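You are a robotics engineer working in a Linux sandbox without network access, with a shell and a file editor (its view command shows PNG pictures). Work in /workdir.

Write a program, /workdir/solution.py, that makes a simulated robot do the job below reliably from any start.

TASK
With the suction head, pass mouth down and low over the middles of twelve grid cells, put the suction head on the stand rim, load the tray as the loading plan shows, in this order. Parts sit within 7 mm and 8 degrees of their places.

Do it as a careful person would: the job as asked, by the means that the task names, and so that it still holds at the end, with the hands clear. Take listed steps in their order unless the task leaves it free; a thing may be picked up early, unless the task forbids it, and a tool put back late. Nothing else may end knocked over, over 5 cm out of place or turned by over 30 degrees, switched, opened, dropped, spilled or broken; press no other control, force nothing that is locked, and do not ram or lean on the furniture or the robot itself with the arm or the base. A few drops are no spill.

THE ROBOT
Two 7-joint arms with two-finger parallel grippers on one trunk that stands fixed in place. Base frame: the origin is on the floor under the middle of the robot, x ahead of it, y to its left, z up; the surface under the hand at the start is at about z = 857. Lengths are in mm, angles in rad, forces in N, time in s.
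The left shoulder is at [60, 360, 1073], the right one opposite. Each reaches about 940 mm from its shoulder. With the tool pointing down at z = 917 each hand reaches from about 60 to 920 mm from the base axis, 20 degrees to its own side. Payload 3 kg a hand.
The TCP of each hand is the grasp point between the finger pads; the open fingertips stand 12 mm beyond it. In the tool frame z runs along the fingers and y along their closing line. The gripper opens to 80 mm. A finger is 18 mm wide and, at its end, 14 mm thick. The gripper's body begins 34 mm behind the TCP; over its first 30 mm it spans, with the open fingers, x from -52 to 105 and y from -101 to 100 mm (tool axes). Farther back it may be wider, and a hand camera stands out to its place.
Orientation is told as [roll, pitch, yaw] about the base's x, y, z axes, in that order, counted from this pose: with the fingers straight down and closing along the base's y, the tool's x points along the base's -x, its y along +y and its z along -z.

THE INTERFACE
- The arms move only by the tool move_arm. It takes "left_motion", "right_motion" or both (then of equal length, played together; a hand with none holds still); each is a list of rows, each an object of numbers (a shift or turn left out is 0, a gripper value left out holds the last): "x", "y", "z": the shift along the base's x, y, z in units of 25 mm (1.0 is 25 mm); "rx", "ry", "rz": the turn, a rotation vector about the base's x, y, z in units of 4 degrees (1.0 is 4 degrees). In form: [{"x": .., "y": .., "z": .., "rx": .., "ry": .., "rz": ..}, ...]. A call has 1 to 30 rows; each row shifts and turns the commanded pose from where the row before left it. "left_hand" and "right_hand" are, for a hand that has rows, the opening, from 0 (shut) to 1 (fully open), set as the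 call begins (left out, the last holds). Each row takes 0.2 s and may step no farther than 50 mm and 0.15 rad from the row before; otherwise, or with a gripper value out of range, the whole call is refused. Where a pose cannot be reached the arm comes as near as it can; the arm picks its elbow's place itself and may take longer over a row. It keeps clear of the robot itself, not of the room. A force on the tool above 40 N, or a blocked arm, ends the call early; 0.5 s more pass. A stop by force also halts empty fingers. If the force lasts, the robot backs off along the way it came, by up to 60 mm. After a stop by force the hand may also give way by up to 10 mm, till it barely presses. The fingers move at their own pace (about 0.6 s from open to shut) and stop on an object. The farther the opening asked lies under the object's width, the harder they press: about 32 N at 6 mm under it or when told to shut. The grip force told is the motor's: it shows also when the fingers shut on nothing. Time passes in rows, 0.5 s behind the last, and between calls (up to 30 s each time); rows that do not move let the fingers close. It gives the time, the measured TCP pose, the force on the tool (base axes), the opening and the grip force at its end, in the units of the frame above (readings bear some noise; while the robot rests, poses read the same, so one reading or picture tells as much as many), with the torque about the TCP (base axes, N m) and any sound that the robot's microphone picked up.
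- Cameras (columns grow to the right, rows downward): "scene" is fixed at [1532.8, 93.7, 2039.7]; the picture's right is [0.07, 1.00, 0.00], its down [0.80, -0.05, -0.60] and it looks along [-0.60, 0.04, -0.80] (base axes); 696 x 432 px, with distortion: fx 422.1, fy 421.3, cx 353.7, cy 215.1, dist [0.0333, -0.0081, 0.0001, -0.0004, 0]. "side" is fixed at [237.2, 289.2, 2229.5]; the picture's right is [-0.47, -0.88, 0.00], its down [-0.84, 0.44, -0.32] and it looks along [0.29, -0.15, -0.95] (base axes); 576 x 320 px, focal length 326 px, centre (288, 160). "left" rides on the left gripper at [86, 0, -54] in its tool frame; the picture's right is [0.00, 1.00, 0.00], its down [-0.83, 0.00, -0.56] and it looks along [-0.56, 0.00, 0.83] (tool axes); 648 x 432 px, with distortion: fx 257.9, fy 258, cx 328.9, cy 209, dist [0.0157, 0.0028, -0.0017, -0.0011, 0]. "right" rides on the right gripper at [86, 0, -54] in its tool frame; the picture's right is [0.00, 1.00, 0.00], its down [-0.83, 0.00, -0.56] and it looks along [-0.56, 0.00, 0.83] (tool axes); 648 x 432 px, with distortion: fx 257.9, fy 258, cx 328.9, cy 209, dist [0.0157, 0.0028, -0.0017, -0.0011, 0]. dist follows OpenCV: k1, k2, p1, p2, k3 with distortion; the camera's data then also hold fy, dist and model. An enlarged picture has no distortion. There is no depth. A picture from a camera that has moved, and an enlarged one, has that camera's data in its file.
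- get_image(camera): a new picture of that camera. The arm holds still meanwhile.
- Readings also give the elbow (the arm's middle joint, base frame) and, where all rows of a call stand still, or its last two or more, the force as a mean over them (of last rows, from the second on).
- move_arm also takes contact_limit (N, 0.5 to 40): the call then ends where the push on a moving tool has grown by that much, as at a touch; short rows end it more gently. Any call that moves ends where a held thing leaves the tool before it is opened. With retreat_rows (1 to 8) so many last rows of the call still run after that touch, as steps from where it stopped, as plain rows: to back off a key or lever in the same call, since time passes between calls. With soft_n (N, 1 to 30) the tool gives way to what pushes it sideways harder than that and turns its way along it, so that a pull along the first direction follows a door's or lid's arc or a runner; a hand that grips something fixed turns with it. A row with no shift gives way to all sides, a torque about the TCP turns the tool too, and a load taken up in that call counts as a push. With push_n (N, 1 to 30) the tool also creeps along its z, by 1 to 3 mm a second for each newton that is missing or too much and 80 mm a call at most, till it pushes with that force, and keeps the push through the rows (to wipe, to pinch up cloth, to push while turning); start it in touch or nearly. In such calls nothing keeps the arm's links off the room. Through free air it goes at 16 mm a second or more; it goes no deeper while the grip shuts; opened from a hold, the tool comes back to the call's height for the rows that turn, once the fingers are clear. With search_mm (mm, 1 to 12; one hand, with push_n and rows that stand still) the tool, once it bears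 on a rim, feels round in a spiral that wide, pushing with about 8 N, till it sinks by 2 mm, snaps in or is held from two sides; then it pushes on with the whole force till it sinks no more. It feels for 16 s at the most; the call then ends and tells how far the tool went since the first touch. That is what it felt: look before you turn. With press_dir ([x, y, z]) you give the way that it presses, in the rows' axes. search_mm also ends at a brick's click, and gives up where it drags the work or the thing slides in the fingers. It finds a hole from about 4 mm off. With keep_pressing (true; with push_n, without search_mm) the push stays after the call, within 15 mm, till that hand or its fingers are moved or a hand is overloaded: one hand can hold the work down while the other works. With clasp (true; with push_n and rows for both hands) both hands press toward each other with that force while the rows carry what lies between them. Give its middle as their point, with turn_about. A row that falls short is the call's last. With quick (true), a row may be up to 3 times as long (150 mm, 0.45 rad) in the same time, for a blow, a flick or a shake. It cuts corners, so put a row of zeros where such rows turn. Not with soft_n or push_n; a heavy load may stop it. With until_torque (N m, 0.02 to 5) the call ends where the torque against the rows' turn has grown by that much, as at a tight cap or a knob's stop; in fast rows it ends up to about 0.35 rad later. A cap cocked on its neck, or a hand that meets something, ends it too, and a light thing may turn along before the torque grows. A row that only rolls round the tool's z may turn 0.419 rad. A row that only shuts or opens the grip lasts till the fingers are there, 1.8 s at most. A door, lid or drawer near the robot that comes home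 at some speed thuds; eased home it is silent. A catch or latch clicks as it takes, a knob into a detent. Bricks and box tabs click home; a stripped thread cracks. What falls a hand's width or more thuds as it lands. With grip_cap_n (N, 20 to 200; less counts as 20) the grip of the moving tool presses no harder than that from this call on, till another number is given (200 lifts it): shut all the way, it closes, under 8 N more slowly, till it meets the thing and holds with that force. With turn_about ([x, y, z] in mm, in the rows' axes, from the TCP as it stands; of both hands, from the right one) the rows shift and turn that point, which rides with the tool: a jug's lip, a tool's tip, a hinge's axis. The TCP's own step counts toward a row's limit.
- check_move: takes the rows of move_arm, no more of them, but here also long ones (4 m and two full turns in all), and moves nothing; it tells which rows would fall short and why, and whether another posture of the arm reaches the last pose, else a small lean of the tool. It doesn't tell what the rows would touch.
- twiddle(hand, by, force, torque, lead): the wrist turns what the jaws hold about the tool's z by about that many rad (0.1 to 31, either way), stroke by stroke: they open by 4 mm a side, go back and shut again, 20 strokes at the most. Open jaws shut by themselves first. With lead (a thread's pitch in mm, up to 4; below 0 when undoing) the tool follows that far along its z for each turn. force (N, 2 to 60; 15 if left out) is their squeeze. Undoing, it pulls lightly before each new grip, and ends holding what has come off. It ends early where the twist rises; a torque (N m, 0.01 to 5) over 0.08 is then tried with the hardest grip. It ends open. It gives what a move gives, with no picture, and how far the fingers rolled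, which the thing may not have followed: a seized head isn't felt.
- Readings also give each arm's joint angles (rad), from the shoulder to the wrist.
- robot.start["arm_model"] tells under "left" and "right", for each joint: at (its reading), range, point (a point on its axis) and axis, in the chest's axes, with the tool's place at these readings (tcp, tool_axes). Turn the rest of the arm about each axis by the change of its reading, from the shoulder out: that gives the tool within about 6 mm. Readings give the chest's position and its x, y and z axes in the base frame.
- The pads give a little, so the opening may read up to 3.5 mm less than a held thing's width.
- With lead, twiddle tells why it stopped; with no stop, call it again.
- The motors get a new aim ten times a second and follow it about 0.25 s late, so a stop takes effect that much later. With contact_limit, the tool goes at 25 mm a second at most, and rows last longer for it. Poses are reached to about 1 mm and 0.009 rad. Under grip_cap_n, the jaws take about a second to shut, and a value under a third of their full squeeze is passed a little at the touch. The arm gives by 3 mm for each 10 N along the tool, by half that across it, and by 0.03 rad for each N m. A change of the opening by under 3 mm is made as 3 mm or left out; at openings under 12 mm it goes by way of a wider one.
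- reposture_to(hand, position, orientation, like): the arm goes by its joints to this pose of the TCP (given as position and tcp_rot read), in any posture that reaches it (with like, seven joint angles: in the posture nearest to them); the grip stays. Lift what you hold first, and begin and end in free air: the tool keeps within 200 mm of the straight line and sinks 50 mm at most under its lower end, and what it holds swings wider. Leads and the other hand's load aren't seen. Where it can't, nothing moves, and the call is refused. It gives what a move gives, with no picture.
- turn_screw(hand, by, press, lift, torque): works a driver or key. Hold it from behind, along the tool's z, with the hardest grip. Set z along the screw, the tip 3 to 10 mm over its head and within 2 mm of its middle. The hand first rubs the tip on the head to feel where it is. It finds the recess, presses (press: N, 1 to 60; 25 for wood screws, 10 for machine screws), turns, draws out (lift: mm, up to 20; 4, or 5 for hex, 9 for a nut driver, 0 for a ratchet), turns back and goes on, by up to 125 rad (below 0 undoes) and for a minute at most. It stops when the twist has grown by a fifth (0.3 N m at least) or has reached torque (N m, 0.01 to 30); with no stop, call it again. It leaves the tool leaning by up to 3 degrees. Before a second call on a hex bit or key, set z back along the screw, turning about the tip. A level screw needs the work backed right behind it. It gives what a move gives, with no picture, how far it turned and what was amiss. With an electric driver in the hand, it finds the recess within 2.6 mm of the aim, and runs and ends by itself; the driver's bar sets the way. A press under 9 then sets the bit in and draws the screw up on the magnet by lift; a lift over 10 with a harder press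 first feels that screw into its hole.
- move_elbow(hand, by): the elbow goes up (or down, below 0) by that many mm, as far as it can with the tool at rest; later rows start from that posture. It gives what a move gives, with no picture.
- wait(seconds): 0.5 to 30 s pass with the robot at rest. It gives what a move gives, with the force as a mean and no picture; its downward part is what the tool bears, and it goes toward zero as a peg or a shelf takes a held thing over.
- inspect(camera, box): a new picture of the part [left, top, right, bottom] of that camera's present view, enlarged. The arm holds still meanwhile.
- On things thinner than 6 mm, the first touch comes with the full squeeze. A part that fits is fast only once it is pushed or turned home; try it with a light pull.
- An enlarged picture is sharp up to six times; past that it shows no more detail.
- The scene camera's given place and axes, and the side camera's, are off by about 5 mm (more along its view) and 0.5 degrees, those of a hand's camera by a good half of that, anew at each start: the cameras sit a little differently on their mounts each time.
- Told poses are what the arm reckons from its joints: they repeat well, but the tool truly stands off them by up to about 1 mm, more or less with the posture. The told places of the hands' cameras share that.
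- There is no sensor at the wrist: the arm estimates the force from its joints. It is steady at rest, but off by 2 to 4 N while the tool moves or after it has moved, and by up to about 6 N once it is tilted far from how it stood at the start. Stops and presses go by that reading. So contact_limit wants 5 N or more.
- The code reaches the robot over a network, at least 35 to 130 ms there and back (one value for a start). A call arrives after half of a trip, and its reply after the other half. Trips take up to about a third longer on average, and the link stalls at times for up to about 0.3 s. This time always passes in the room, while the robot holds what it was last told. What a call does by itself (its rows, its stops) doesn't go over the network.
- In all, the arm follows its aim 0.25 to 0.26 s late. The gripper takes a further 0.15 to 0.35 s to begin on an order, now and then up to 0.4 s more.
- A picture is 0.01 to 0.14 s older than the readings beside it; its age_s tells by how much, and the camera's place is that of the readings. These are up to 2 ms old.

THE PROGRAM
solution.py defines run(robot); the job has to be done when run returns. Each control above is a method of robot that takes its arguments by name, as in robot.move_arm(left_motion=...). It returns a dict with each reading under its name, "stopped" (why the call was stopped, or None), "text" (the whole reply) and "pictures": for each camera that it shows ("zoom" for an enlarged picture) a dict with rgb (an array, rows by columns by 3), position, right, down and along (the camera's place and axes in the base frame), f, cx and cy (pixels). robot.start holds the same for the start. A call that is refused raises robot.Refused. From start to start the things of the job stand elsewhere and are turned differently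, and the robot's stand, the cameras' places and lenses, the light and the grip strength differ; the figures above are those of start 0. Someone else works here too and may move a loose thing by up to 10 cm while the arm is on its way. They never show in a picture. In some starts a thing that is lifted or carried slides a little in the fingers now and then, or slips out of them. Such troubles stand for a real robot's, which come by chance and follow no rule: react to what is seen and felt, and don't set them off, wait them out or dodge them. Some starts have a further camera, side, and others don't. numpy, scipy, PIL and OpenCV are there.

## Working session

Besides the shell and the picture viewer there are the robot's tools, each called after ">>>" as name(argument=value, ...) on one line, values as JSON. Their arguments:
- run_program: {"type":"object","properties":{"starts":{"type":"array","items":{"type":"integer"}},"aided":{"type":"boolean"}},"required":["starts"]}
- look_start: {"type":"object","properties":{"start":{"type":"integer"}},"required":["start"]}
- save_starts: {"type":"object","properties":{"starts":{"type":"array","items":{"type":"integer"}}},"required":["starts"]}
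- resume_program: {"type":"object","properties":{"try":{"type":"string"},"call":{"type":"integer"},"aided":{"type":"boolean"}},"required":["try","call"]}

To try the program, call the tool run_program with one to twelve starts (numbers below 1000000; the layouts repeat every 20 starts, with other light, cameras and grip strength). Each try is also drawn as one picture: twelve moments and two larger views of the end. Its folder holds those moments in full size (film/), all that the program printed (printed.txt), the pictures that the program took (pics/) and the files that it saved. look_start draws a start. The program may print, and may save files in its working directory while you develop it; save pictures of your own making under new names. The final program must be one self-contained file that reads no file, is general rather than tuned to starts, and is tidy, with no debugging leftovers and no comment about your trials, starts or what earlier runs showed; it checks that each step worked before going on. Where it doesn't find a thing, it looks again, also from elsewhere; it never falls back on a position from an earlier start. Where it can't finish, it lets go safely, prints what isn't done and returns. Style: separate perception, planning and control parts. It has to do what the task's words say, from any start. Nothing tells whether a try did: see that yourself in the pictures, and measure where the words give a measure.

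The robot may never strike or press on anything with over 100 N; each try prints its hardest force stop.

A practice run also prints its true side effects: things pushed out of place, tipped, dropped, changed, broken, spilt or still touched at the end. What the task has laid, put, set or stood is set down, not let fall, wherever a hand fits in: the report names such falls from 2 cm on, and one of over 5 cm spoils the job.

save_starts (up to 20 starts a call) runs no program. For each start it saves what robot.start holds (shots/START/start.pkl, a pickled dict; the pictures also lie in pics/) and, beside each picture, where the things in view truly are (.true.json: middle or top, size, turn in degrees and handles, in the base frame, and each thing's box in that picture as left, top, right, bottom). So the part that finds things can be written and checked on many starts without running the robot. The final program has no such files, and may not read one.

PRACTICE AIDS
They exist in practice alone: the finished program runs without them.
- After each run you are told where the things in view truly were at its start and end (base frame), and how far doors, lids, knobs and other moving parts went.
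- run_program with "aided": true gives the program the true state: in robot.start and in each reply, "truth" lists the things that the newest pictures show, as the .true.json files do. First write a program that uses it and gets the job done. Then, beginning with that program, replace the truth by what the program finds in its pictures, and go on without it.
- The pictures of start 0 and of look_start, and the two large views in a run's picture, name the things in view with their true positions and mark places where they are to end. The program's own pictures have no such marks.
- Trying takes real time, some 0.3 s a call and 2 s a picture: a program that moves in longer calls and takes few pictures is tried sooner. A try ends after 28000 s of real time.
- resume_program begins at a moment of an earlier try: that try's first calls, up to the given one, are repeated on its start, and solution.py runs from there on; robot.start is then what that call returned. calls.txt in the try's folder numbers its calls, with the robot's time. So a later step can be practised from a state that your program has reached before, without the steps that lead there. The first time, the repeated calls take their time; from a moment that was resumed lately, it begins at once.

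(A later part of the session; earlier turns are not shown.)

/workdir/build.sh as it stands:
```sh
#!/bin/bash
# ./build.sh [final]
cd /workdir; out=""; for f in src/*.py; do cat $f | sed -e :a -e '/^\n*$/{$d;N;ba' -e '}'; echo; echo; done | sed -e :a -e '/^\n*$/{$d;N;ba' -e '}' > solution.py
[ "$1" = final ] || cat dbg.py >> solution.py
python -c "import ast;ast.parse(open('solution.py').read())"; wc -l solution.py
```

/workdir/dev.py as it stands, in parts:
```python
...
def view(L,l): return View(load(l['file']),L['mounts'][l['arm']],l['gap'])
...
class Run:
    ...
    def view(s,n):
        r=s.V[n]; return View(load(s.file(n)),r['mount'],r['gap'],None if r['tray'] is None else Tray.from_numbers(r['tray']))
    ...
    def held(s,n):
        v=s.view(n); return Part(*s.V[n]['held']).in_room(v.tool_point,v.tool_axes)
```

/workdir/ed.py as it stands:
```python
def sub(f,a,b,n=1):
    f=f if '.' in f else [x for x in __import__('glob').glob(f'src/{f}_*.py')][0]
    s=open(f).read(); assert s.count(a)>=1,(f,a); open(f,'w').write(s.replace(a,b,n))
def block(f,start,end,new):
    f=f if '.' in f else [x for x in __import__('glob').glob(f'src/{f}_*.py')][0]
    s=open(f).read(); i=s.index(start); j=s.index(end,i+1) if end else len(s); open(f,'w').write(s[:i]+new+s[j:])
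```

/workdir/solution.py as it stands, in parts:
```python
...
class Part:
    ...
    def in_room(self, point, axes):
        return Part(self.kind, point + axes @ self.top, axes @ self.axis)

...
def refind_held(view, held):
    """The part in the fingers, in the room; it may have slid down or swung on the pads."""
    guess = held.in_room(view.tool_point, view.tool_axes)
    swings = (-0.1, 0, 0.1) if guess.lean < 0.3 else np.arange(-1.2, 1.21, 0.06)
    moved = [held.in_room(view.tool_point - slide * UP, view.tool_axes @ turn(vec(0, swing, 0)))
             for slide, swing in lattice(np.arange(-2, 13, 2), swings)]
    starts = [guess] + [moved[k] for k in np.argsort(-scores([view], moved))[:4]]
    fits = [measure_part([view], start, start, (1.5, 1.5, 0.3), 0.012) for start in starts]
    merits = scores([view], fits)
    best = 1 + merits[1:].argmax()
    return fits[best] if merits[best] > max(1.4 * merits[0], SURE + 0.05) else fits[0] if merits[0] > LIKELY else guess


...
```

```bash
cd /workdir && python - <<'E'
from ed import *
sub('e','''    """The part in the fingers, in the room; it may have slid down or swung on the pads."""
    guess = held.in_room(view.tool_point, view.tool_axes)
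    swings = (-0.1, 0, 0.1) if guess.lean < 0.3 else np.arange(-1.2, 1.21, 0.06)
''','''    """The part in the fingers, in the room. It may have slid down and, unless it hangs
    upright, swung on the pads."""
    guess = held.in_room(view.tool_point, view.tool_axes)
    swings = (0,) if guess.lean < 0.3 else np.arange(-1.2, 1.21, 0.06)
''')
E
./build.sh final && wc -l solution.py && diff solution.py solution_v3.py; timeout 500 python mock.py 18 10 2>&1 | tail -8
```

```text
1932 solution.py
1932 solution.py
812,813c812
<     """The part in the fingers, in the room. It may have slid down and, unless it hangs
<     upright, swung on the pads."""
---
>     """The part in the fingers, in the room; it may have slid down or swung on the pads."""
815c814
<     swings = (0,) if guess.lean < 0.3 else np.arange(-1.2, 1.21, 0.06)
---
>     swings = (-0.1, 0, 0.1) if guess.lean < 0.3 else np.arange(-1.2, 1.21, 0.06)
18 12 OK Rsu0.50/0 Rbu0.50/0 Rbu0.50/0 Rbu0.50/0 Ral0.70/3 Lal0.50/0 Ral0.50/1 Ral0.50/0 Lal0.70/2 Lbr0.45/2 Lal0.75/5 Lal0.95/9 Lal0.50/0 Lbr0.50/1 32s
10 12 OK Lsu0.85/3 Rbu0.50/0 Lbu0.65/2 Rbu0.60/2 Rbu0.75/4 Lal0.50/0 Lal0.50/1 Lal0.50/0 Lal0.50/1 Lbr0.50/1 Lal0.50/0 Lal0.50/1 Lbr0.60/2 27s
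```

>>> run_program(starts=[10001,11002,12005,13006,14007,15008], aided=false)

```text
start 10001: the program ran to its end; ended at 750 s after 328 calls; force stops 0; side effects: none; picture: runs/024_start10001/film.png
truly, at the start (base frame, mm): suction head middle [783.0, -247.0, 890.0], turned 8.0 degrees; steel cell grid middle [802.0, 1.0, 817.0], turned -90.0 degrees; stand rim top [850.0, -272.0, 860.0], turned -90.0 degrees; aluminium blank middle [755.0, 575.0, 900.0], turned 71.0 degrees; aluminium blank middle [529.0, 492.0, 903.0], turned 73.0 degrees; aluminium blank middle [858.0, 472.0, 900.0], turned -105.0 degrees; aluminium blank middle [742.0, 362.0, 900.0], turned -64.0 degrees; aluminium blank middle [800.0, 465.0, 900.0], turned 83.0 degrees; aluminium blank middle [820.0, 401.0, 900.0], turned 57.0 degrees; brass blank middle [690.0, 556.0, 900.0], turned -109.0 degrees; brass blank middle [516.0, 583.0, 900.0], turned -121.0 degrees; machined bush middle [423.0, -606.0, 899.0], turned -111.0 degrees; machined bush middle [484.0, -621.0, 899.0], turned -71.0 degrees; machined bush middle [745.0, -636.0, 899.0], turned -158.0 degrees; square cover plate middle [515.0, 385.0, 871.0], turned -88.0 degrees; square cover plate middle [522.0, -385.0, 871.0], turned -89.0 degrees
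truly, at the end (base frame, mm): suction head middle [850.0, -274.0, 890.0], turned 2.0 degrees; steel cell grid middle [802.0, 1.0, 817.0], turned -90.0 degrees; stand rim top [850.0, -272.0, 860.0], turned -90.0 degrees; aluminium blank middle [770.0, -31.0, 825.0], turned 3.0 degrees; aluminium blank middle [637.0, -97.0, 825.0], turned -44.0 degrees; aluminium blank middle [637.0, -32.0, 825.0], turned 150.0 degrees; aluminium blank middle [772.0, -97.0, 825.0], turned -97.0 degrees; aluminium blank middle [704.0, -32.0, 825.0], turned 26.0 degrees; aluminium blank middle [703.0, -96.0, 825.0], turned -52.0 degrees; brass blank middle [704.0, 31.0, 825.0], turned 173.0 degrees; brass blank middle [637.0, 32.0, 825.0], turned 163.0 degrees; machined bush middle [834.0, -32.0, 824.0], turned 32.0 degrees; machined bush middle [833.0, -96.0, 824.0], turned -21.0 degrees; machined bush middle [901.0, -96.0, 824.0], turned -119.0 degrees; gauge power key middle [675.0, 720.0, 1021.0], slid to -0.0 (shut 0.0, open 2.0); gauge carriage middle [723.0, 718.0, 1031.0], slid to 0.0 (shut 0.0, open 85.0)
truly, parts that move: vent button slides from 0 (shut) to 3 (open) mm: -0 at the start, -0 to -0 on the way, -0 at the end; sliding carrier plate slides from 0 (shut) to 240 (open) mm: 0 at the start, 0 to 0 on the way, 0 at the end; gauge carriage slides from 0 (shut) to 85 (open) mm: 0 at the start, 0 to 0 on the way, 0 at the end; gauge power key slides from 0 (shut) to 2 (open) mm: -0 at the start, -0 to -0 on the way, -0 at the end; abrasive disc turns from 0 (shut) to 360 (open) degrees: 0 at the start, 0 to 0 on the way, 0 at the end; gauge plunger slides from 0 (shut) to 25 (open) mm: -0 at the start, -0 to -0 on the way, -0 at the end
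the aluminium blank is not where it was
done

start 11002: the program ran to its end; ended at 703 s after 318 calls; force stops 0; side effects: none; picture: runs/024_start11002/film.png
truly, at the start (base frame, mm): suction head middle [724.0, -238.0, 890.0], turned -65.0 degrees; steel cell grid middle [802.0, 2.0, 817.0], turned -90.0 degrees; stand rim top [850.0, -272.0, 860.0], turned -90.0 degrees; aluminium blank middle [793.0, 341.0, 900.0], turned 46.0 degrees; aluminium blank middle [698.0, 604.0, 900.0], turned -120.0 degrees; aluminium blank middle [808.0, 530.0, 900.0], turned -162.0 degrees; aluminium blank middle [508.0, 464.0, 902.0], turned 140.0 degrees; aluminium blank middle [487.0, 539.0, 903.0], turned 30.0 degrees; aluminium blank middle [611.0, 336.0, 900.0], turned -61.0 degrees; brass blank middle [830.0, 597.0, 900.0], turned 48.0 degrees; brass blank middle [851.0, 456.0, 900.0], turned -91.0 degrees; machined bush middle [413.0, -636.0, 899.0], turned -152.0 degrees; machined bush middle [414.0, -709.0, 899.0], turned -164.0 degrees; machined bush middle [494.0, -601.0, 899.0], turned -75.0 degrees; vent button middle [724.0, -238.0, 922.0], slid to -0.0 (shut 0.0, open 3.0); square cover plate middle [522.0, -385.0, 871.0], turned -89.0 degrees
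truly, at the end (base frame, mm): suction head middle [851.0, -273.0, 890.0], turned -69.0 degrees; steel cell grid middle [802.0, 2.0, 817.0], turned -90.0 degrees; stand rim top [850.0, -272.0, 860.0], turned -90.0 degrees; aluminium blank middle [772.0, -96.0, 825.0], turned 15.0 degrees; aluminium blank middle [636.0, -30.0, 825.0], turned 71.0 degrees; aluminium blank middle [705.0, -31.0, 825.0], turned 109.0 degrees; aluminium blank middle [703.0, -96.0, 825.0], turned -1.0 degrees; aluminium blank middle [637.0, -97.0, 825.0], turned -106.0 degrees; aluminium blank middle [770.0, -31.0, 825.0], turned -105.0 degrees; brass blank middle [637.0, 32.0, 825.0], turned -63.0 degrees; brass blank middle [703.0, 32.0, 825.0], turned -143.0 degrees; machined bush middle [834.0, -96.0, 824.0], turned -15.0 degrees; machined bush middle [834.0, -31.0, 824.0], turned -45.0 degrees; machined bush middle [901.0, -97.0, 824.0], turned 29.0 degrees; gauge power key middle [674.0, 720.0, 1021.0], slid to -0.0 (shut 0.0, open 2.0); gauge carriage middle [723.0, 718.0, 1031.0], slid to 0.0 (shut 0.0, open 85.0)
truly, parts that move: vent button slides from 0 (shut) to 3 (open) mm: -0 at the start, -0 to -0 on the way, -0 at the end; sliding carrier plate slides from 0 (shut) to 240 (open) mm: 0 at the start, 0 to 0 on the way, 0 at the end; gauge carriage slides from 0 (shut) to 85 (open) mm: 0 at the start, 0 to 0 on the way, 0 at the end; gauge power key slides from 0 (shut) to 2 (open) mm: -0 at the start, -0 to -0 on the way, -0 at the end; abrasive disc turns from 0 (shut) to 360 (open) degrees: 0 at the start, 0 to 0 on the way, 0 at the end; gauge plunger slides from 0 (shut) to 25 (open) mm: -0 at the start, -0 to -0 on the way, -0 at the end
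done

start 12005: the program ran to its end; ended at 703 s after 319 calls; force stops 0; side effects: none; picture: runs/024_start12005/film.png
truly, at the start (base frame, mm): suction head middle [625.0, -263.0, 890.0], turned 23.0 degrees; steel cell grid middle [802.0, 2.0, 817.0], turned -90.0 degrees; stand rim top [850.0, -272.0, 860.0], turned -90.0 degrees; aluminium blank middle [534.0, 469.0, 903.0], turned 39.0 degrees; aluminium blank middle [492.0, 364.0, 903.0], turned -109.0 degrees; aluminium blank middle [818.0, 471.0, 900.0], turned -151.0 degrees; aluminium blank middle [736.0, 345.0, 900.0], turned 81.0 degrees; aluminium blank middle [585.0, 611.0, 900.0], turned 92.0 degrees; aluminium blank middle [832.0, 570.0, 900.0], turned -163.0 degrees; brass blank middle [836.0, 408.0, 900.0], turned 164.0 degrees; brass blank middle [749.0, 546.0, 900.0], turned 93.0 degrees; machined bush middle [372.0, -668.0, 899.0], turned 35.0 degrees; machined bush middle [451.0, -663.0, 899.0], turned 122.0 degrees; machined bush middle [603.0, -663.0, 902.0], turned -82.0 degrees; vent button middle [625.0, -263.0, 922.0], slid to -0.0 (shut 0.0, open 3.0); square cover plate middle [522.0, -385.0, 871.0], turned -89.0 degrees
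truly, at the end (base frame, mm): suction head middle [851.0, -273.0, 890.0], turned 19.0 degrees; steel cell grid middle [802.0, 2.0, 817.0], turned -90.0 degrees; stand rim top [850.0, -272.0, 860.0], turned -90.0 degrees; aluminium blank middle [704.0, -31.0, 825.0], turned -80.0 degrees; aluminium blank middle [771.0, -31.0, 825.0], turned -126.0 degrees; aluminium blank middle [703.0, -96.0, 825.0], turned 114.0 degrees; aluminium blank middle [771.0, -96.0, 825.0], turned 50.0 degrees; aluminium blank middle [636.0, -31.0, 825.0], turned 27.0 degrees; aluminium blank middle [636.0, -96.0, 825.0], turned 92.0 degrees; brass blank middle [704.0, 31.0, 825.0], turned 116.0 degrees; brass blank middle [636.0, 31.0, 825.0], turned 3.0 degrees; machined bush middle [833.0, -31.0, 824.0], turned -165.0 degrees; machined bush middle [832.0, -96.0, 824.0], turned -124.0 degrees; machined bush middle [901.0, -96.0, 824.0], turned -7.0 degrees; gauge power key middle [674.0, 720.0, 1021.0], slid to -0.0 (shut 0.0, open 2.0); square cover plate middle [507.0, 502.0, 871.0], turned -96.0 degrees
truly, parts that move: vent button slides from 0 (shut) to 3 (open) mm: -0 at the start, -0 to -0 on the way, -0 at the end; sliding carrier plate slides from 0 (shut) to 240 (open) mm: 0 at the start, 0 to 0 on the way, 0 at the end; gauge carriage slides from 0 (shut) to 85 (open) mm: 0 at the start, 0 to 0 on the way, 0 at the end; gauge power key slides from 0 (shut) to 2 (open) mm: -0 at the start, -0 to -0 on the way, -0 at the end; abrasive disc turns from 0 (shut) to 360 (open) degrees: 0 at the start, 0 to 0 on the way, 0 at the end; gauge plunger slides from 0 (shut) to 25 (open) mm: -0 at the start, -0 to -0 on the way, -0 at the end
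done

start 13006: the program ran to its end; ended at 701 s after 316 calls; force stops 0; side effects: none; picture: runs/024_start13006/film.png
truly, at the start (base frame, mm): suction head middle [665.0, -259.0, 890.0], turned -99.0 degrees; steel cell grid middle [802.0, 51.0, 817.0], turned -90.0 degrees; stand rim top [850.0, -222.0, 860.0], turned -90.0 degrees; aluminium blank middle [823.0, 521.0, 900.0], turned 70.0 degrees; aluminium blank middle [487.0, 536.0, 903.0], turned -2.0 degrees; aluminium blank middle [775.0, 630.0, 900.0], turned -127.0 degrees; aluminium blank middle [750.0, 407.0, 900.0], turned 65.0 degrees; aluminium blank middle [497.0, 426.0, 903.0], turned -175.0 degrees; aluminium blank middle [874.0, 457.0, 900.0], turned 89.0 degrees; brass blank middle [837.0, 659.0, 900.0], turned 156.0 degrees; brass blank middle [696.0, 623.0, 900.0], turned -134.0 degrees; machined bush middle [480.0, -708.0, 899.0], turned -55.0 degrees; machined bush middle [430.0, -572.0, 899.0], turned 11.0 degrees; machined bush middle [415.0, -645.0, 899.0], turned 79.0 degrees; vent button middle [665.0, -259.0, 922.0], slid to -0.0 (shut 0.0, open 3.0); square cover plate middle [522.0, -335.0, 871.0], turned -89.0 degrees
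truly, at the end (base frame, mm): suction head middle [850.0, -224.0, 890.0], turned -98.0 degrees; steel cell grid middle [802.0, 51.0, 817.0], turned -90.0 degrees; stand rim top [850.0, -222.0, 860.0], turned -90.0 degrees; aluminium blank middle [704.0, 19.0, 825.0], turned 13.0 degrees; aluminium blank middle [636.0, -47.0, 825.0], turned -135.0 degrees; aluminium blank middle [636.0, 19.0, 825.0], turned 142.0 degrees; aluminium blank middle [771.0, -46.0, 825.0], turned 31.0 degrees; aluminium blank middle [704.0, -47.0, 825.0], turned 58.0 degrees; aluminium blank middle [771.0, 18.0, 825.0], turned 56.0 degrees; brass blank middle [636.0, 80.0, 825.0], turned 138.0 degrees; brass blank middle [704.0, 82.0, 825.0], turned -116.0 degrees; machined bush middle [833.0, 19.0, 824.0], turned 62.0 degrees; machined bush middle [900.0, -47.0, 824.0], turned 153.0 degrees; machined bush middle [833.0, -46.0, 824.0], turned -140.0 degrees; square cover plate middle [462.0, 540.0, 871.0], turned -107.0 degrees; red-ringed short bush middle [600.0, -673.0, 902.0], turned -90.0 degrees
truly, parts that move: vent button slides from 0 (shut) to 3 (open) mm: -0 at the start, -0 to -0 on the way, -0 at the end; sliding carrier plate slides from 0 (shut) to 240 (open) mm: 0 at the start, 0 to 0 on the way, 0 at the end; gauge carriage slides from 0 (shut) to 85 (open) mm: 0 at the start, 0 to 0 on the way, 0 at the end; gauge power key slides from 0 (shut) to 2 (open) mm: -0 at the start, -0 to -0 on the way, -0 at the end; gauge plunger slides from 0 (shut) to 25 (open) mm: -0 at the start, -0 to -0 on the way, -0 at the end; abrasive disc turns from 0 (shut) to 360 (open) degrees: 0 at the start, 0 to 0 on the way, 0 at the end
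done

start 14007: the program ran to its end; ended at 737 s after 321 calls; force stops 0; side effects: none; picture: runs/024_start14007/film.png
truly, at the start (base frame, mm): suction head middle [675.0, -248.0, 890.0], turned -43.0 degrees; steel cell grid middle [802.0, 2.0, 817.0], turned -90.0 degrees; stand rim top [850.0, -272.0, 860.0], turned -90.0 degrees; aluminium blank middle [656.0, 360.0, 900.0], turned -129.0 degrees; aluminium blank middle [868.0, 454.0, 900.0], turned -59.0 degrees; aluminium blank middle [479.0, 341.0, 902.0], turned 143.0 degrees; aluminium blank middle [810.0, 406.0, 900.0], turned 91.0 degrees; aluminium blank middle [814.0, 540.0, 900.0], turned 13.0 degrees; aluminium blank middle [810.0, 464.0, 900.0], turned 179.0 degrees; brass blank middle [752.0, 601.0, 900.0], turned -25.0 degrees; brass blank middle [616.0, 595.0, 900.0], turned 126.0 degrees; machined bush middle [438.0, -634.0, 899.0], turned -103.0 degrees; machined bush middle [354.0, -695.0, 899.0], turned -62.0 degrees; machined bush middle [728.0, -649.0, 899.0], turned -131.0 degrees; vent button middle [675.0, -248.0, 922.0], slid to -0.0 (shut 0.0, open 3.0); marker pen middle [530.0, 800.0, 879.0], turned -98.0 degrees
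truly, at the end (base frame, mm): suction head middle [850.0, -273.0, 890.0], turned -47.0 degrees; steel cell grid middle [802.0, 1.0, 817.0], turned -90.0 degrees; stand rim top [850.0, -272.0, 860.0], turned -90.0 degrees; aluminium blank middle [772.0, -96.0, 825.0], turned -162.0 degrees; aluminium blank middle [637.0, -96.0, 825.0], turned -161.0 degrees; aluminium blank middle [704.0, -96.0, 825.0], turned 106.0 degrees; aluminium blank middle [771.0, -32.0, 825.0], turned -15.0 degrees; aluminium blank middle [637.0, -32.0, 825.0], turned -92.0 degrees; aluminium blank middle [704.0, -31.0, 825.0], turned 122.0 degrees; brass blank middle [638.0, 33.0, 825.0], turned 109.0 degrees; brass blank middle [702.0, 33.0, 825.0], turned 14.0 degrees; machined bush middle [833.0, -96.0, 824.0], turned 26.0 degrees; machined bush middle [833.0, -32.0, 824.0], turned 95.0 degrees; machined bush middle [901.0, -97.0, 824.0], turned -90.0 degrees; gauge carriage middle [723.0, 718.0, 1031.0], slid to 0.0 (shut 0.0, open 85.0); square cover plate middle [524.0, -490.0, 871.0], turned -94.0 degrees
truly, parts that move: vent button slides from 0 (shut) to 3 (open) mm: -0 at the start, -0 to -0 on the way, -0 at the end; gauge power key slides from 0 (shut) to 2 (open) mm: -0 at the start, -0 to -0 on the way, -0 at the end; sliding carrier plate slides from 0 (shut) to 240 (open) mm: 0 at the start, 0 to 0 on the way, 0 at the end; gauge carriage slides from 0 (shut) to 85 (open) mm: 0 at the start, 0 to 0 on the way, 0 at the end; gauge plunger slides from 0 (shut) to 25 (open) mm: -0 at the start, -0 to -0 on the way, -0 at the end; abrasive disc turns from 0 (shut) to 360 (open) degrees: 0 at the start, 0 to 0 on the way, 0 at the end
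done

start 15008: the program ran to its end; ended at 724 s after 331 calls; force stops 0; side effects: none; picture: runs/024_start15008/film.png
truly, at the start (base frame, mm): suction head middle [805.0, -251.0, 890.0], turned -44.0 degrees; steel cell grid middle [802.0, 2.0, 817.0], turned -90.0 degrees; stand rim top [850.0, -272.0, 860.0], turned -90.0 degrees; aluminium blank middle [784.0, 588.0, 900.0], turned -156.0 degrees; aluminium blank middle [584.0, 576.0, 900.0], turned 176.0 degrees; aluminium blank middle [780.0, 480.0, 900.0], turned 22.0 degrees; aluminium blank middle [846.0, 474.0, 900.0], turned -158.0 degrees; aluminium blank middle [810.0, 406.0, 900.0], turned 129.0 degrees; aluminium blank middle [843.0, 583.0, 900.0], turned -101.0 degrees; brass blank middle [693.0, 343.0, 900.0], turned -100.0 degrees; brass blank middle [706.0, 558.0, 900.0], turned -28.0 degrees; machined bush middle [432.0, -678.0, 899.0], turned -93.0 degrees; machined bush middle [375.0, -645.0, 899.0], turned 79.0 degrees; machined bush middle [625.0, -657.0, 902.0], turned -102.0 degrees; square cover plate middle [522.0, -385.0, 871.0], turned -89.0 degrees; square cover plate middle [515.0, 385.0, 871.0], turned -88.0 degrees
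truly, at the end (base frame, mm): suction head middle [851.0, -274.0, 890.0], turned -46.0 degrees; steel cell grid middle [802.0, 2.0, 817.0], turned -90.0 degrees; stand rim top [850.0, -272.0, 860.0], turned -90.0 degrees; aluminium blank middle [636.0, -96.0, 825.0], turned 120.0 degrees; aluminium blank middle [704.0, -31.0, 825.0], turned 100.0 degrees; aluminium blank middle [704.0, -96.0, 825.0], turned -23.0 degrees; aluminium blank middle [771.0, -31.0, 825.0], turned 154.0 degrees; aluminium blank middle [771.0, -96.0, 825.0], turned 93.0 degrees; aluminium blank middle [636.0, -32.0, 825.0], turned 153.0 degrees; brass blank middle [703.0, 32.0, 825.0], turned -143.0 degrees; brass blank middle [638.0, 31.0, 825.0], turned -92.0 degrees; machined bush middle [833.0, -96.0, 824.0], turned 7.0 degrees; machined bush middle [833.0, -30.0, 824.0], turned -118.0 degrees; machined bush middle [901.0, -96.0, 824.0], turned -16.0 degrees; gauge carriage middle [723.0, 718.0, 1031.0], slid to 0.0 (shut 0.0, open 85.0); square cover plate middle [524.0, -490.0, 871.0], turned -94.0 degrees
truly, parts that move: vent button slides from 0 (shut) to 3 (open) mm: -0 at the start, -0 to -0 on the way, -0 at the end; sliding carrier plate slides from 0 (shut) to 240 (open) mm: 0 at the start, 0 to 0 on the way, 0 at the end; gauge carriage slides from 0 (shut) to 85 (open) mm: 0 at the start, 0 to 0 on the way, 0 at the end; gauge plunger slides from 0 (shut) to 25 (open) mm: -0 at the start, -0 to -0 on the way, -0 at the end; gauge power key slides from 0 (shut) to 2 (open) mm: -0 at the start, -0 to -0 on the way, -0 at the end; abrasive disc turns from 0 (shut) to 360 (open) degrees: 0 at the start, 0 to 0 on the way, 0 at the end
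the aluminium blank is not where it was
done
```

>>> run_program(starts=[16009,17010,18011,19012,20016,21018], aided=false)

```text
start 16009: the program ran to its end; ended at 774 s after 355 calls; force stops 0; side effects: none; picture: runs/025_start16009/film.png
truly, at the start (base frame, mm): suction head middle [735.0, -169.0, 890.0], turned -132.0 degrees; steel cell grid middle [802.0, 102.0, 817.0], turned -90.0 degrees; stand rim top [850.0, -172.0, 860.0], turned -90.0 degrees; aluminium blank middle [839.0, 504.0, 900.0], turned -4.0 degrees; aluminium blank middle [717.0, 444.0, 900.0], turned -88.0 degrees; aluminium blank middle [537.0, 437.0, 902.0], turned 17.0 degrees; aluminium blank middle [879.0, 607.0, 900.0], turned 98.0 degrees; aluminium blank middle [817.0, 618.0, 900.0], turned 167.0 degrees; aluminium blank middle [563.0, 683.0, 900.0], turned -121.0 degrees; brass blank middle [671.0, 651.0, 900.0], turned 139.0 degrees; brass blank middle [800.0, 723.0, 900.0], turned -39.0 degrees; machined bush middle [551.0, -640.0, 902.0], turned -97.0 degrees; machined bush middle [429.0, -602.0, 899.0], turned 179.0 degrees; machined bush middle [466.0, -509.0, 899.0], turned 16.0 degrees; square cover plate middle [522.0, -285.0, 871.0], turned -89.0 degrees; vent button middle [735.0, -169.0, 922.0], slid to -0.0 (shut 0.0, open 3.0)
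truly, at the end (base frame, mm): suction head middle [850.0, -173.0, 890.0], turned -135.0 degrees; steel cell grid middle [802.0, 101.0, 817.0], turned -90.0 degrees; stand rim top [850.0, -172.0, 860.0], turned -90.0 degrees; aluminium blank middle [703.0, 3.0, 825.0], turned -43.0 degrees; aluminium blank middle [772.0, 4.0, 825.0], turned -122.0 degrees; aluminium blank middle [771.0, 70.0, 825.0], turned -26.0 degrees; aluminium blank middle [636.0, 4.0, 825.0], turned 157.0 degrees; aluminium blank middle [704.0, 69.0, 825.0], turned 101.0 degrees; aluminium blank middle [637.0, 68.0, 825.0], turned 162.0 degrees; brass blank middle [702.0, 133.0, 825.0], turned 155.0 degrees; brass blank middle [637.0, 132.0, 825.0], turned -42.0 degrees; machined bush middle [834.0, 4.0, 824.0], turned -42.0 degrees; machined bush middle [833.0, 69.0, 824.0], turned -140.0 degrees; machined bush middle [900.0, 3.0, 824.0], turned 140.0 degrees; square cover plate middle [517.0, 585.0, 871.0], turned -93.0 degrees; red-ringed short bush middle [618.0, -648.0, 902.0], turned -97.0 degrees
truly, parts that move: vent button slides from 0 (shut) to 3 (open) mm: -0 at the start, -0 to -0 on the way, -0 at the end; sliding carrier plate slides from 0 (shut) to 240 (open) mm: 0 at the start, 0 to 0 on the way, 0 at the end; gauge carriage slides from 0 (shut) to 85 (open) mm: 0 at the start, 0 to 0 on the way, 0 at the end; gauge power key slides from 0 (shut) to 2 (open) mm: -0 at the start, -0 to -0 on the way, -0 at the end; gauge plunger slides from 0 (shut) to 25 (open) mm: -0 at the start, -0 to -0 on the way, -0 at the end; abrasive disc turns from 0 (shut) to 360 (open) degrees: 0 at the start, 0 to 0 on the way, 0 at the end
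the bush slipped out
no clear way for the brass blank
done

start 17010: the program ran to its end; ended at 990 s after 442 calls; force stops 0; side effects: none; picture: runs/025_start17010/film.png
truly, at the start (base frame, mm): suction head middle [792.0, -111.0, 890.0], turned -70.0 degrees; steel cell grid middle [802.0, 151.0, 817.0], turned -90.0 degrees; stand rim top [850.0, -122.0, 860.0], turned -90.0 degrees; aluminium blank middle [631.0, 707.0, 900.0], turned -118.0 degrees; aluminium blank middle [537.0, 526.0, 902.0], turned 148.0 degrees; aluminium blank middle [525.0, 620.0, 902.0], turned -87.0 degrees; aluminium blank middle [829.0, 530.0, 900.0], turned 19.0 degrees; aluminium blank middle [738.0, 562.0, 903.0], turned -90.0 degrees; aluminium blank middle [828.0, 611.0, 900.0], turned -147.0 degrees; brass blank middle [845.0, 674.0, 900.0], turned 5.0 degrees; brass blank middle [657.0, 490.0, 900.0], turned 128.0 degrees; machined bush middle [470.0, -543.0, 899.0], turned 144.0 degrees; machined bush middle [379.0, -542.0, 899.0], turned -16.0 degrees; machined bush middle [614.0, -526.0, 902.0], turned -84.0 degrees; square cover plate middle [484.0, 657.0, 872.0], turned -91.0 degrees; square cover plate middle [522.0, -235.0, 871.0], turned -89.0 degrees
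truly, at the end (base frame, mm): suction head middle [854.0, -123.0, 890.0], turned -47.0 degrees; steel cell grid middle [802.0, 151.0, 817.0], turned -90.0 degrees; stand rim top [850.0, -122.0, 860.0], turned -90.0 degrees; aluminium blank middle [771.0, 54.0, 825.0], turned 170.0 degrees; aluminium blank middle [703.0, 53.0, 825.0], turned 115.0 degrees; aluminium blank middle [637.0, 54.0, 825.0], turned -126.0 degrees; aluminium blank middle [704.0, 120.0, 825.0], turned -24.0 degrees; aluminium blank middle [771.0, 118.0, 825.0], turned -125.0 degrees; aluminium blank middle [637.0, 119.0, 825.0], turned 132.0 degrees; brass blank middle [704.0, 181.0, 825.0], turned 37.0 degrees; brass blank middle [637.0, 181.0, 825.0], turned 168.0 degrees; machined bush middle [833.0, 120.0, 824.0], turned -79.0 degrees; machined bush middle [900.0, 54.0, 824.0], turned 142.0 degrees; machined bush middle [832.0, 54.0, 824.0], turned -34.0 degrees; square cover plate middle [484.0, 657.0, 871.0], turned -92.0 degrees; square cover plate middle [496.0, 526.0, 871.0], turned -86.0 degrees
truly, parts that move: vent button slides from 0 (shut) to 3 (open) mm: -0 at the start, -0 to -0 on the way, -0 at the end; sliding carrier plate slides from 0 (shut) to 240 (open) mm: 0 at the start, 0 to 0 on the way, 0 at the end; gauge carriage slides from 0 (shut) to 85 (open) mm: 0 at the start, 0 to 0 on the way, 0 at the end; gauge power key slides from 0 (shut) to 2 (open) mm: -0 at the start, -0 to -0 on the way, -0 at the end; gauge plunger slides from 0 (shut) to 25 (open) mm: -0 at the start, -0 to -0 on the way, -0 at the end; abrasive disc turns from 0 (shut) to 360 (open) degrees: 0 at the start, 0 to 0 on the way, 0 at the end
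no clear way for the suction head
the bush slipped out
the aluminium blank is not where it was
the brass blank slipped out
the brass blank slipped out
done

start 18011: the program ran to its end; ended at 738 s after 327 calls; force stops 0; side effects: none; picture: runs/025_start18011/film.png
truly, at the start (base frame, mm): suction head middle [604.0, -246.0, 890.0], turned -132.0 degrees; steel cell grid middle [802.0, 2.0, 817.0], turned -90.0 degrees; stand rim top [850.0, -272.0, 860.0], turned -90.0 degrees; aluminium blank middle [597.0, 340.0, 900.0], turned 67.0 degrees; aluminium blank middle [556.0, 568.0, 900.0], turned 138.0 degrees; aluminium blank middle [754.0, 335.0, 900.0], turned -29.0 degrees; aluminium blank middle [817.0, 561.0, 900.0], turned 126.0 degrees; aluminium blank middle [465.0, 475.0, 903.0], turned -11.0 degrees; aluminium blank middle [846.0, 433.0, 900.0], turned -23.0 degrees; brass blank middle [684.0, 581.0, 900.0], turned 77.0 degrees; brass blank middle [757.0, 562.0, 900.0], turned -96.0 degrees; machined bush middle [595.0, -655.0, 902.0], turned -155.0 degrees; machined bush middle [713.0, -652.0, 899.0], turned -48.0 degrees; machined bush middle [413.0, -633.0, 899.0], turned -144.0 degrees; vent button middle [604.0, -246.0, 922.0], slid to -0.0 (shut 0.0, open 3.0); square cover plate middle [522.0, -385.0, 871.0], turned -89.0 degrees
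truly, at the end (base frame, mm): suction head middle [851.0, -274.0, 890.0], turned -138.0 degrees; steel cell grid middle [802.0, 2.0, 817.0], turned -90.0 degrees; stand rim top [850.0, -272.0, 860.0], turned -90.0 degrees; aluminium blank middle [772.0, -31.0, 825.0], turned 29.0 degrees; aluminium blank middle [636.0, -96.0, 825.0], turned 77.0 degrees; aluminium blank middle [771.0, -96.0, 825.0], turned -60.0 degrees; aluminium blank middle [636.0, -31.0, 825.0], turned 19.0 degrees; aluminium blank middle [705.0, -31.0, 825.0], turned -172.0 degrees; aluminium blank middle [704.0, -96.0, 825.0], turned -63.0 degrees; brass blank middle [637.0, 32.0, 825.0], turned -5.0 degrees; brass blank middle [703.0, 30.0, 825.0], turned 180.0 degrees; machined bush middle [833.0, -96.0, 824.0], turned -78.0 degrees; machined bush middle [901.0, -97.0, 824.0], turned 16.0 degrees; machined bush middle [833.0, -31.0, 824.0], turned 4.0 degrees; square cover plate middle [466.0, 482.0, 871.0], turned -94.0 degrees; gauge carriage middle [723.0, 718.0, 1031.0], slid to 0.0 (shut 0.0, open 85.0)
truly, parts that move: vent button slides from 0 (shut) to 3 (open) mm: -0 at the start, -0 to -0 on the way, -0 at the end; sliding carrier plate slides from 0 (shut) to 240 (open) mm: 0 at the start, 0 to 0 on the way, 0 at the end; gauge carriage slides from 0 (shut) to 85 (open) mm: 0 at the start, 0 to 0 on the way, 0 at the end; gauge plunger slides from 0 (shut) to 25 (open) mm: -0 at the start, -0 to -0 on the way, -0 at the end; gauge power key slides from 0 (shut) to 2 (open) mm: -0 at the start, -0 to -0 on the way, -0 at the end; abrasive disc turns from 0 (shut) to 360 (open) degrees: 0 at the start, 0 to 0 on the way, 0 at the end
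the brass blank is not where it was
done

start 19012: the program ran to its end; ended at 728 s after 328 calls; force stops 0; side effects: none; picture: runs/025_start19012/film.png
truly, at the start (base frame, mm): suction head middle [661.0, -149.0, 890.0], turned 148.0 degrees; steel cell grid middle [802.0, 101.0, 817.0], turned -90.0 degrees; stand rim top [850.0, -172.0, 860.0], turned -90.0 degrees; aluminium blank middle [727.0, 683.0, 900.0], turned -178.0 degrees; aluminium blank middle [467.0, 662.0, 900.0], turned -78.0 degrees; aluminium blank middle [754.0, 623.0, 900.0], turned -34.0 degrees; aluminium blank middle [620.0, 644.0, 900.0], turned 88.0 degrees; aluminium blank middle [833.0, 520.0, 900.0], turned -56.0 degrees; aluminium blank middle [857.0, 674.0, 900.0], turned 55.0 degrees; brass blank middle [639.0, 430.0, 900.0], turned -85.0 degrees; brass blank middle [824.0, 599.0, 900.0], turned 72.0 degrees; machined bush middle [357.0, -559.0, 899.0], turned 99.0 degrees; machined bush middle [467.0, -555.0, 899.0], turned -174.0 degrees; machined bush middle [613.0, -585.0, 902.0], turned -91.0 degrees; square cover plate middle [515.0, 485.0, 871.0], turned -88.0 degrees; vent button middle [661.0, -149.0, 922.0], slid to -0.0 (shut 0.0, open 3.0)
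truly, at the end (base frame, mm): suction head middle [850.0, -173.0, 890.0], turned 142.0 degrees; steel cell grid middle [803.0, 101.0, 817.0], turned -90.0 degrees; stand rim top [850.0, -172.0, 860.0], turned -90.0 degrees; aluminium blank middle [704.0, 69.0, 825.0], turned 103.0 degrees; aluminium blank middle [636.0, 3.0, 825.0], turned -147.0 degrees; aluminium blank middle [771.0, 69.0, 825.0], turned -140.0 degrees; aluminium blank middle [705.0, 4.0, 825.0], turned 32.0 degrees; aluminium blank middle [772.0, 3.0, 825.0], turned -94.0 degrees; aluminium blank middle [636.0, 69.0, 825.0], turned 41.0 degrees; brass blank middle [704.0, 132.0, 825.0], turned -43.0 degrees; brass blank middle [637.0, 130.0, 825.0], turned 157.0 degrees; machined bush middle [834.0, 69.0, 824.0], turned -78.0 degrees; machined bush middle [834.0, 4.0, 824.0], turned -43.0 degrees; machined bush middle [900.0, 4.0, 824.0], turned 1.0 degrees; square cover plate middle [517.0, 585.0, 871.0], turned -93.0 degrees; red-ringed short bush middle [612.0, -650.0, 902.0], turned -91.0 degrees
truly, parts that move: vent button slides from 0 (shut) to 3 (open) mm: -0 at the start, -0 to -0 on the way, -0 at the end; sliding carrier plate slides from 0 (shut) to 240 (open) mm: 0 at the start, 0 to 0 on the way, 0 at the end; gauge carriage slides from 0 (shut) to 85 (open) mm: 0 at the start, 0 to 0 on the way, 0 at the end; gauge power key slides from 0 (shut) to 2 (open) mm: -0 at the start, -0 to -0 on the way, -0 at the end; gauge plunger slides from 0 (shut) to 25 (open) mm: -0 at the start, -0 to -0 on the way, -0 at the end; abrasive disc turns from 0 (shut) to 360 (open) degrees: 0 at the start, 0 to 0 on the way, 0 at the end
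the brass blank is not where it was
done

start 20016: the program ran to its end; ended at 2055 s after 742 calls; force stops 0; side effects: none; picture: runs/025_start20016/film.png
truly, at the start (base frame, mm): suction head middle [785.0, -229.0, 890.0], turned 5.0 degrees; steel cell grid middle [802.0, 51.0, 817.0], turned -90.0 degrees; stand rim top [850.0, -222.0, 860.0], turned -90.0 degrees; aluminium blank middle [730.0, 390.0, 900.0], turned -31.0 degrees; aluminium blank middle [556.0, 644.0, 900.0], turned 61.0 degrees; aluminium blank middle [495.0, 516.0, 903.0], turned 165.0 degrees; aluminium blank middle [731.0, 594.0, 900.0], turned -91.0 degrees; aluminium blank middle [816.0, 566.0, 900.0], turned 13.0 degrees; aluminium blank middle [637.0, 604.0, 900.0], turned 119.0 degrees; brass blank middle [833.0, 645.0, 900.0], turned 153.0 degrees; brass blank middle [741.0, 666.0, 900.0], turned 121.0 degrees; machined bush middle [368.0, -636.0, 899.0], turned -103.0 degrees; machined bush middle [500.0, -551.0, 899.0], turned -96.0 degrees; machined bush middle [448.0, -613.0, 899.0], turned 75.0 degrees; vent button middle [785.0, -229.0, 922.0], slid to -0.0 (shut 0.0, open 3.0); square cover plate middle [522.0, -335.0, 871.0], turned -89.0 degrees
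truly, at the end (base frame, mm): suction head middle [850.0, -224.0, 890.0], turned 4.0 degrees; steel cell grid middle [802.0, 51.0, 817.0], turned -90.0 degrees; stand rim top [850.0, -222.0, 860.0], turned -90.0 degrees; aluminium blank middle [771.0, -47.0, 825.0], turned -64.0 degrees; aluminium blank middle [703.0, 19.0, 825.0], turned 125.0 degrees; aluminium blank middle [704.0, -46.0, 825.0], turned 38.0 degrees; aluminium blank middle [636.0, -46.0, 825.0], turned 83.0 degrees; aluminium blank middle [771.0, 18.0, 825.0], turned -51.0 degrees; aluminium blank middle [637.0, 19.0, 825.0], turned 51.0 degrees; brass blank middle [703.0, 82.0, 825.0], turned 63.0 degrees; brass blank middle [638.0, 81.0, 825.0], turned 49.0 degrees; machined bush middle [833.0, 19.0, 824.0], turned 63.0 degrees; machined bush middle [901.0, -47.0, 824.0], turned 13.0 degrees; machined bush middle [833.0, -45.0, 824.0], turned -155.0 degrees; square cover plate middle [505.0, 543.0, 871.0], turned -102.0 degrees; red-ringed short bush middle [600.0, -673.0, 902.0], turned -90.0 degrees
truly, parts that move: vent button slides from 0 (shut) to 3 (open) mm: -0 at the start, -0 to -0 on the way, -0 at the end; sliding carrier plate slides from 0 (shut) to 240 (open) mm: 0 at the start, 0 to 0 on the way, 0 at the end; gauge carriage slides from 0 (shut) to 85 (open) mm: 0 at the start, 0 to 0 on the way, 0 at the end; gauge plunger slides from 0 (shut) to 25 (open) mm: -0 at the start, -0 to -0 on the way, -0 at the end; gauge power key slides from 0 (shut) to 2 (open) mm: -0 at the start, -0 to -0 on the way, -0 at the end; abrasive disc turns from 0 (shut) to 360 (open) degrees: 0 at the start, 0 to 0 on the way, 0 at the end
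the suction head is not where it was
the aluminium blank slipped out
the aluminium blank is not where it was
the aluminium blank is not where it was
the brass blank slipped out
the aluminium blank is not where it was
the aluminium blank is not where it was
the aluminium blank is not where it was
the aluminium blank is not where it was
the aluminium blank is not where it was
the aluminium blank is not where it was
the aluminium blank is not where it was
the aluminium blank is not where it was
the aluminium blank is not where it was
the aluminium blank is not where it was
the aluminium blank is not where it was
the aluminium blank is not where it was
the aluminium blank is not where it was
the aluminium blank is not where it was
the aluminium blank is not where it was
the aluminium blank is not where it was
the aluminium blank is not where it was
the aluminium blank is not where it was
the aluminium blank is not where it was
the aluminium blank slipped out
done

start 21018: the program ran to its end; ended at 808 s after 378 calls; force stops 0; side effects: none; picture: runs/025_start21018/film.png
truly, at the start (base frame, mm): suction head middle [693.0, -468.0, 890.0], turned 178.0 degrees; steel cell grid middle [802.0, -198.0, 817.0], turned -90.0 degrees; stand rim top [850.0, -472.0, 860.0], turned -90.0 degrees; aluminium blank middle [542.0, 215.0, 902.0], turned -51.0 degrees; aluminium blank middle [798.0, 245.0, 900.0], turned 115.0 degrees; aluminium blank middle [862.0, 453.0, 900.0], turned 58.0 degrees; aluminium blank middle [861.0, 372.0, 900.0], turned 129.0 degrees; aluminium blank middle [806.0, 161.0, 900.0], turned 178.0 degrees; aluminium blank middle [747.0, 362.0, 900.0], turned -148.0 degrees; brass blank middle [890.0, 240.0, 900.0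], turned -125.0 degrees; brass blank middle [537.0, 382.0, 900.0], turned 126.0 degrees; machined bush middle [533.0, -923.0, 902.0], turned -90.0 degrees; machined bush middle [500.0, -806.0, 899.0], turned -110.0 degrees; machined bush middle [418.0, -878.0, 899.0], turned 54.0 degrees; vent button middle [693.0, -468.0, 922.0], slid to -0.0 (shut 0.0, open 3.0); gauge power key middle [674.0, 520.0, 1021.0], slid to -0.0 (shut 0.0, open 2.0)
truly, at the end (base frame, mm): suction head middle [851.0, -473.0, 890.0], turned 179.0 degrees; steel cell grid middle [802.0, -198.0, 817.0], turned -90.0 degrees; stand rim top [850.0, -472.0, 860.0], turned -90.0 degrees; aluminium blank middle [704.0, -296.0, 825.0], turned -113.0 degrees; aluminium blank middle [771.0, -231.0, 825.0], turned 112.0 degrees; aluminium blank middle [637.0, -231.0, 825.0], turned 29.0 degrees; aluminium blank middle [637.0, -296.0, 825.0], turned 5.0 degrees; aluminium blank middle [771.0, -297.0, 825.0], turned 114.0 degrees; aluminium blank middle [704.0, -231.0, 825.0], turned 123.0 degrees; brass blank middle [703.0, -169.0, 825.0], turned -150.0 degrees; brass blank middle [636.0, -168.0, 825.0], turned 14.0 degrees; machined bush middle [833.0, -296.0, 824.0], turned -35.0 degrees; machined bush middle [901.0, -296.0, 824.0], turned -60.0 degrees; machined bush middle [833.0, -231.0, 824.0], turned 119.0 degrees; press lever middle [714.0, 686.0, 1143.0], turned to -0.0 degrees (shut 0.0, open 70.0); marker pen middle [530.0, 600.0, 879.0], turned -98.0 degrees
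truly, parts that move: vent button slides from 0 (shut) to 3 (open) mm: -0 at the start, -0 to -0 on the way, -0 at the end; gauge power key slides from 0 (shut) to 2 (open) mm: -0 at the start, -0 to -0 on the way, -0 at the end; sliding carrier plate slides from 0 (shut) to 240 (open) mm: 0 at the start, 0 to 0 on the way, 0 at the end; gauge carriage slides from 0 (shut) to 85 (open) mm: 0 at the start, 0 to 0 on the way, 0 at the end; gauge plunger slides from 0 (shut) to 25 (open) mm: -0 at the start, -0 to -0 on the way, -0 at the end; press lever turns from 0 (shut) to 70 (open) degrees: -0 at the start, -0 to -0 on the way, -0 at the end; abrasive disc turns from 0 (shut) to 360 (open) degrees: 0 at the start, 0 to 0 on the way, 0 at the end
the brass blank slipped out
done
```

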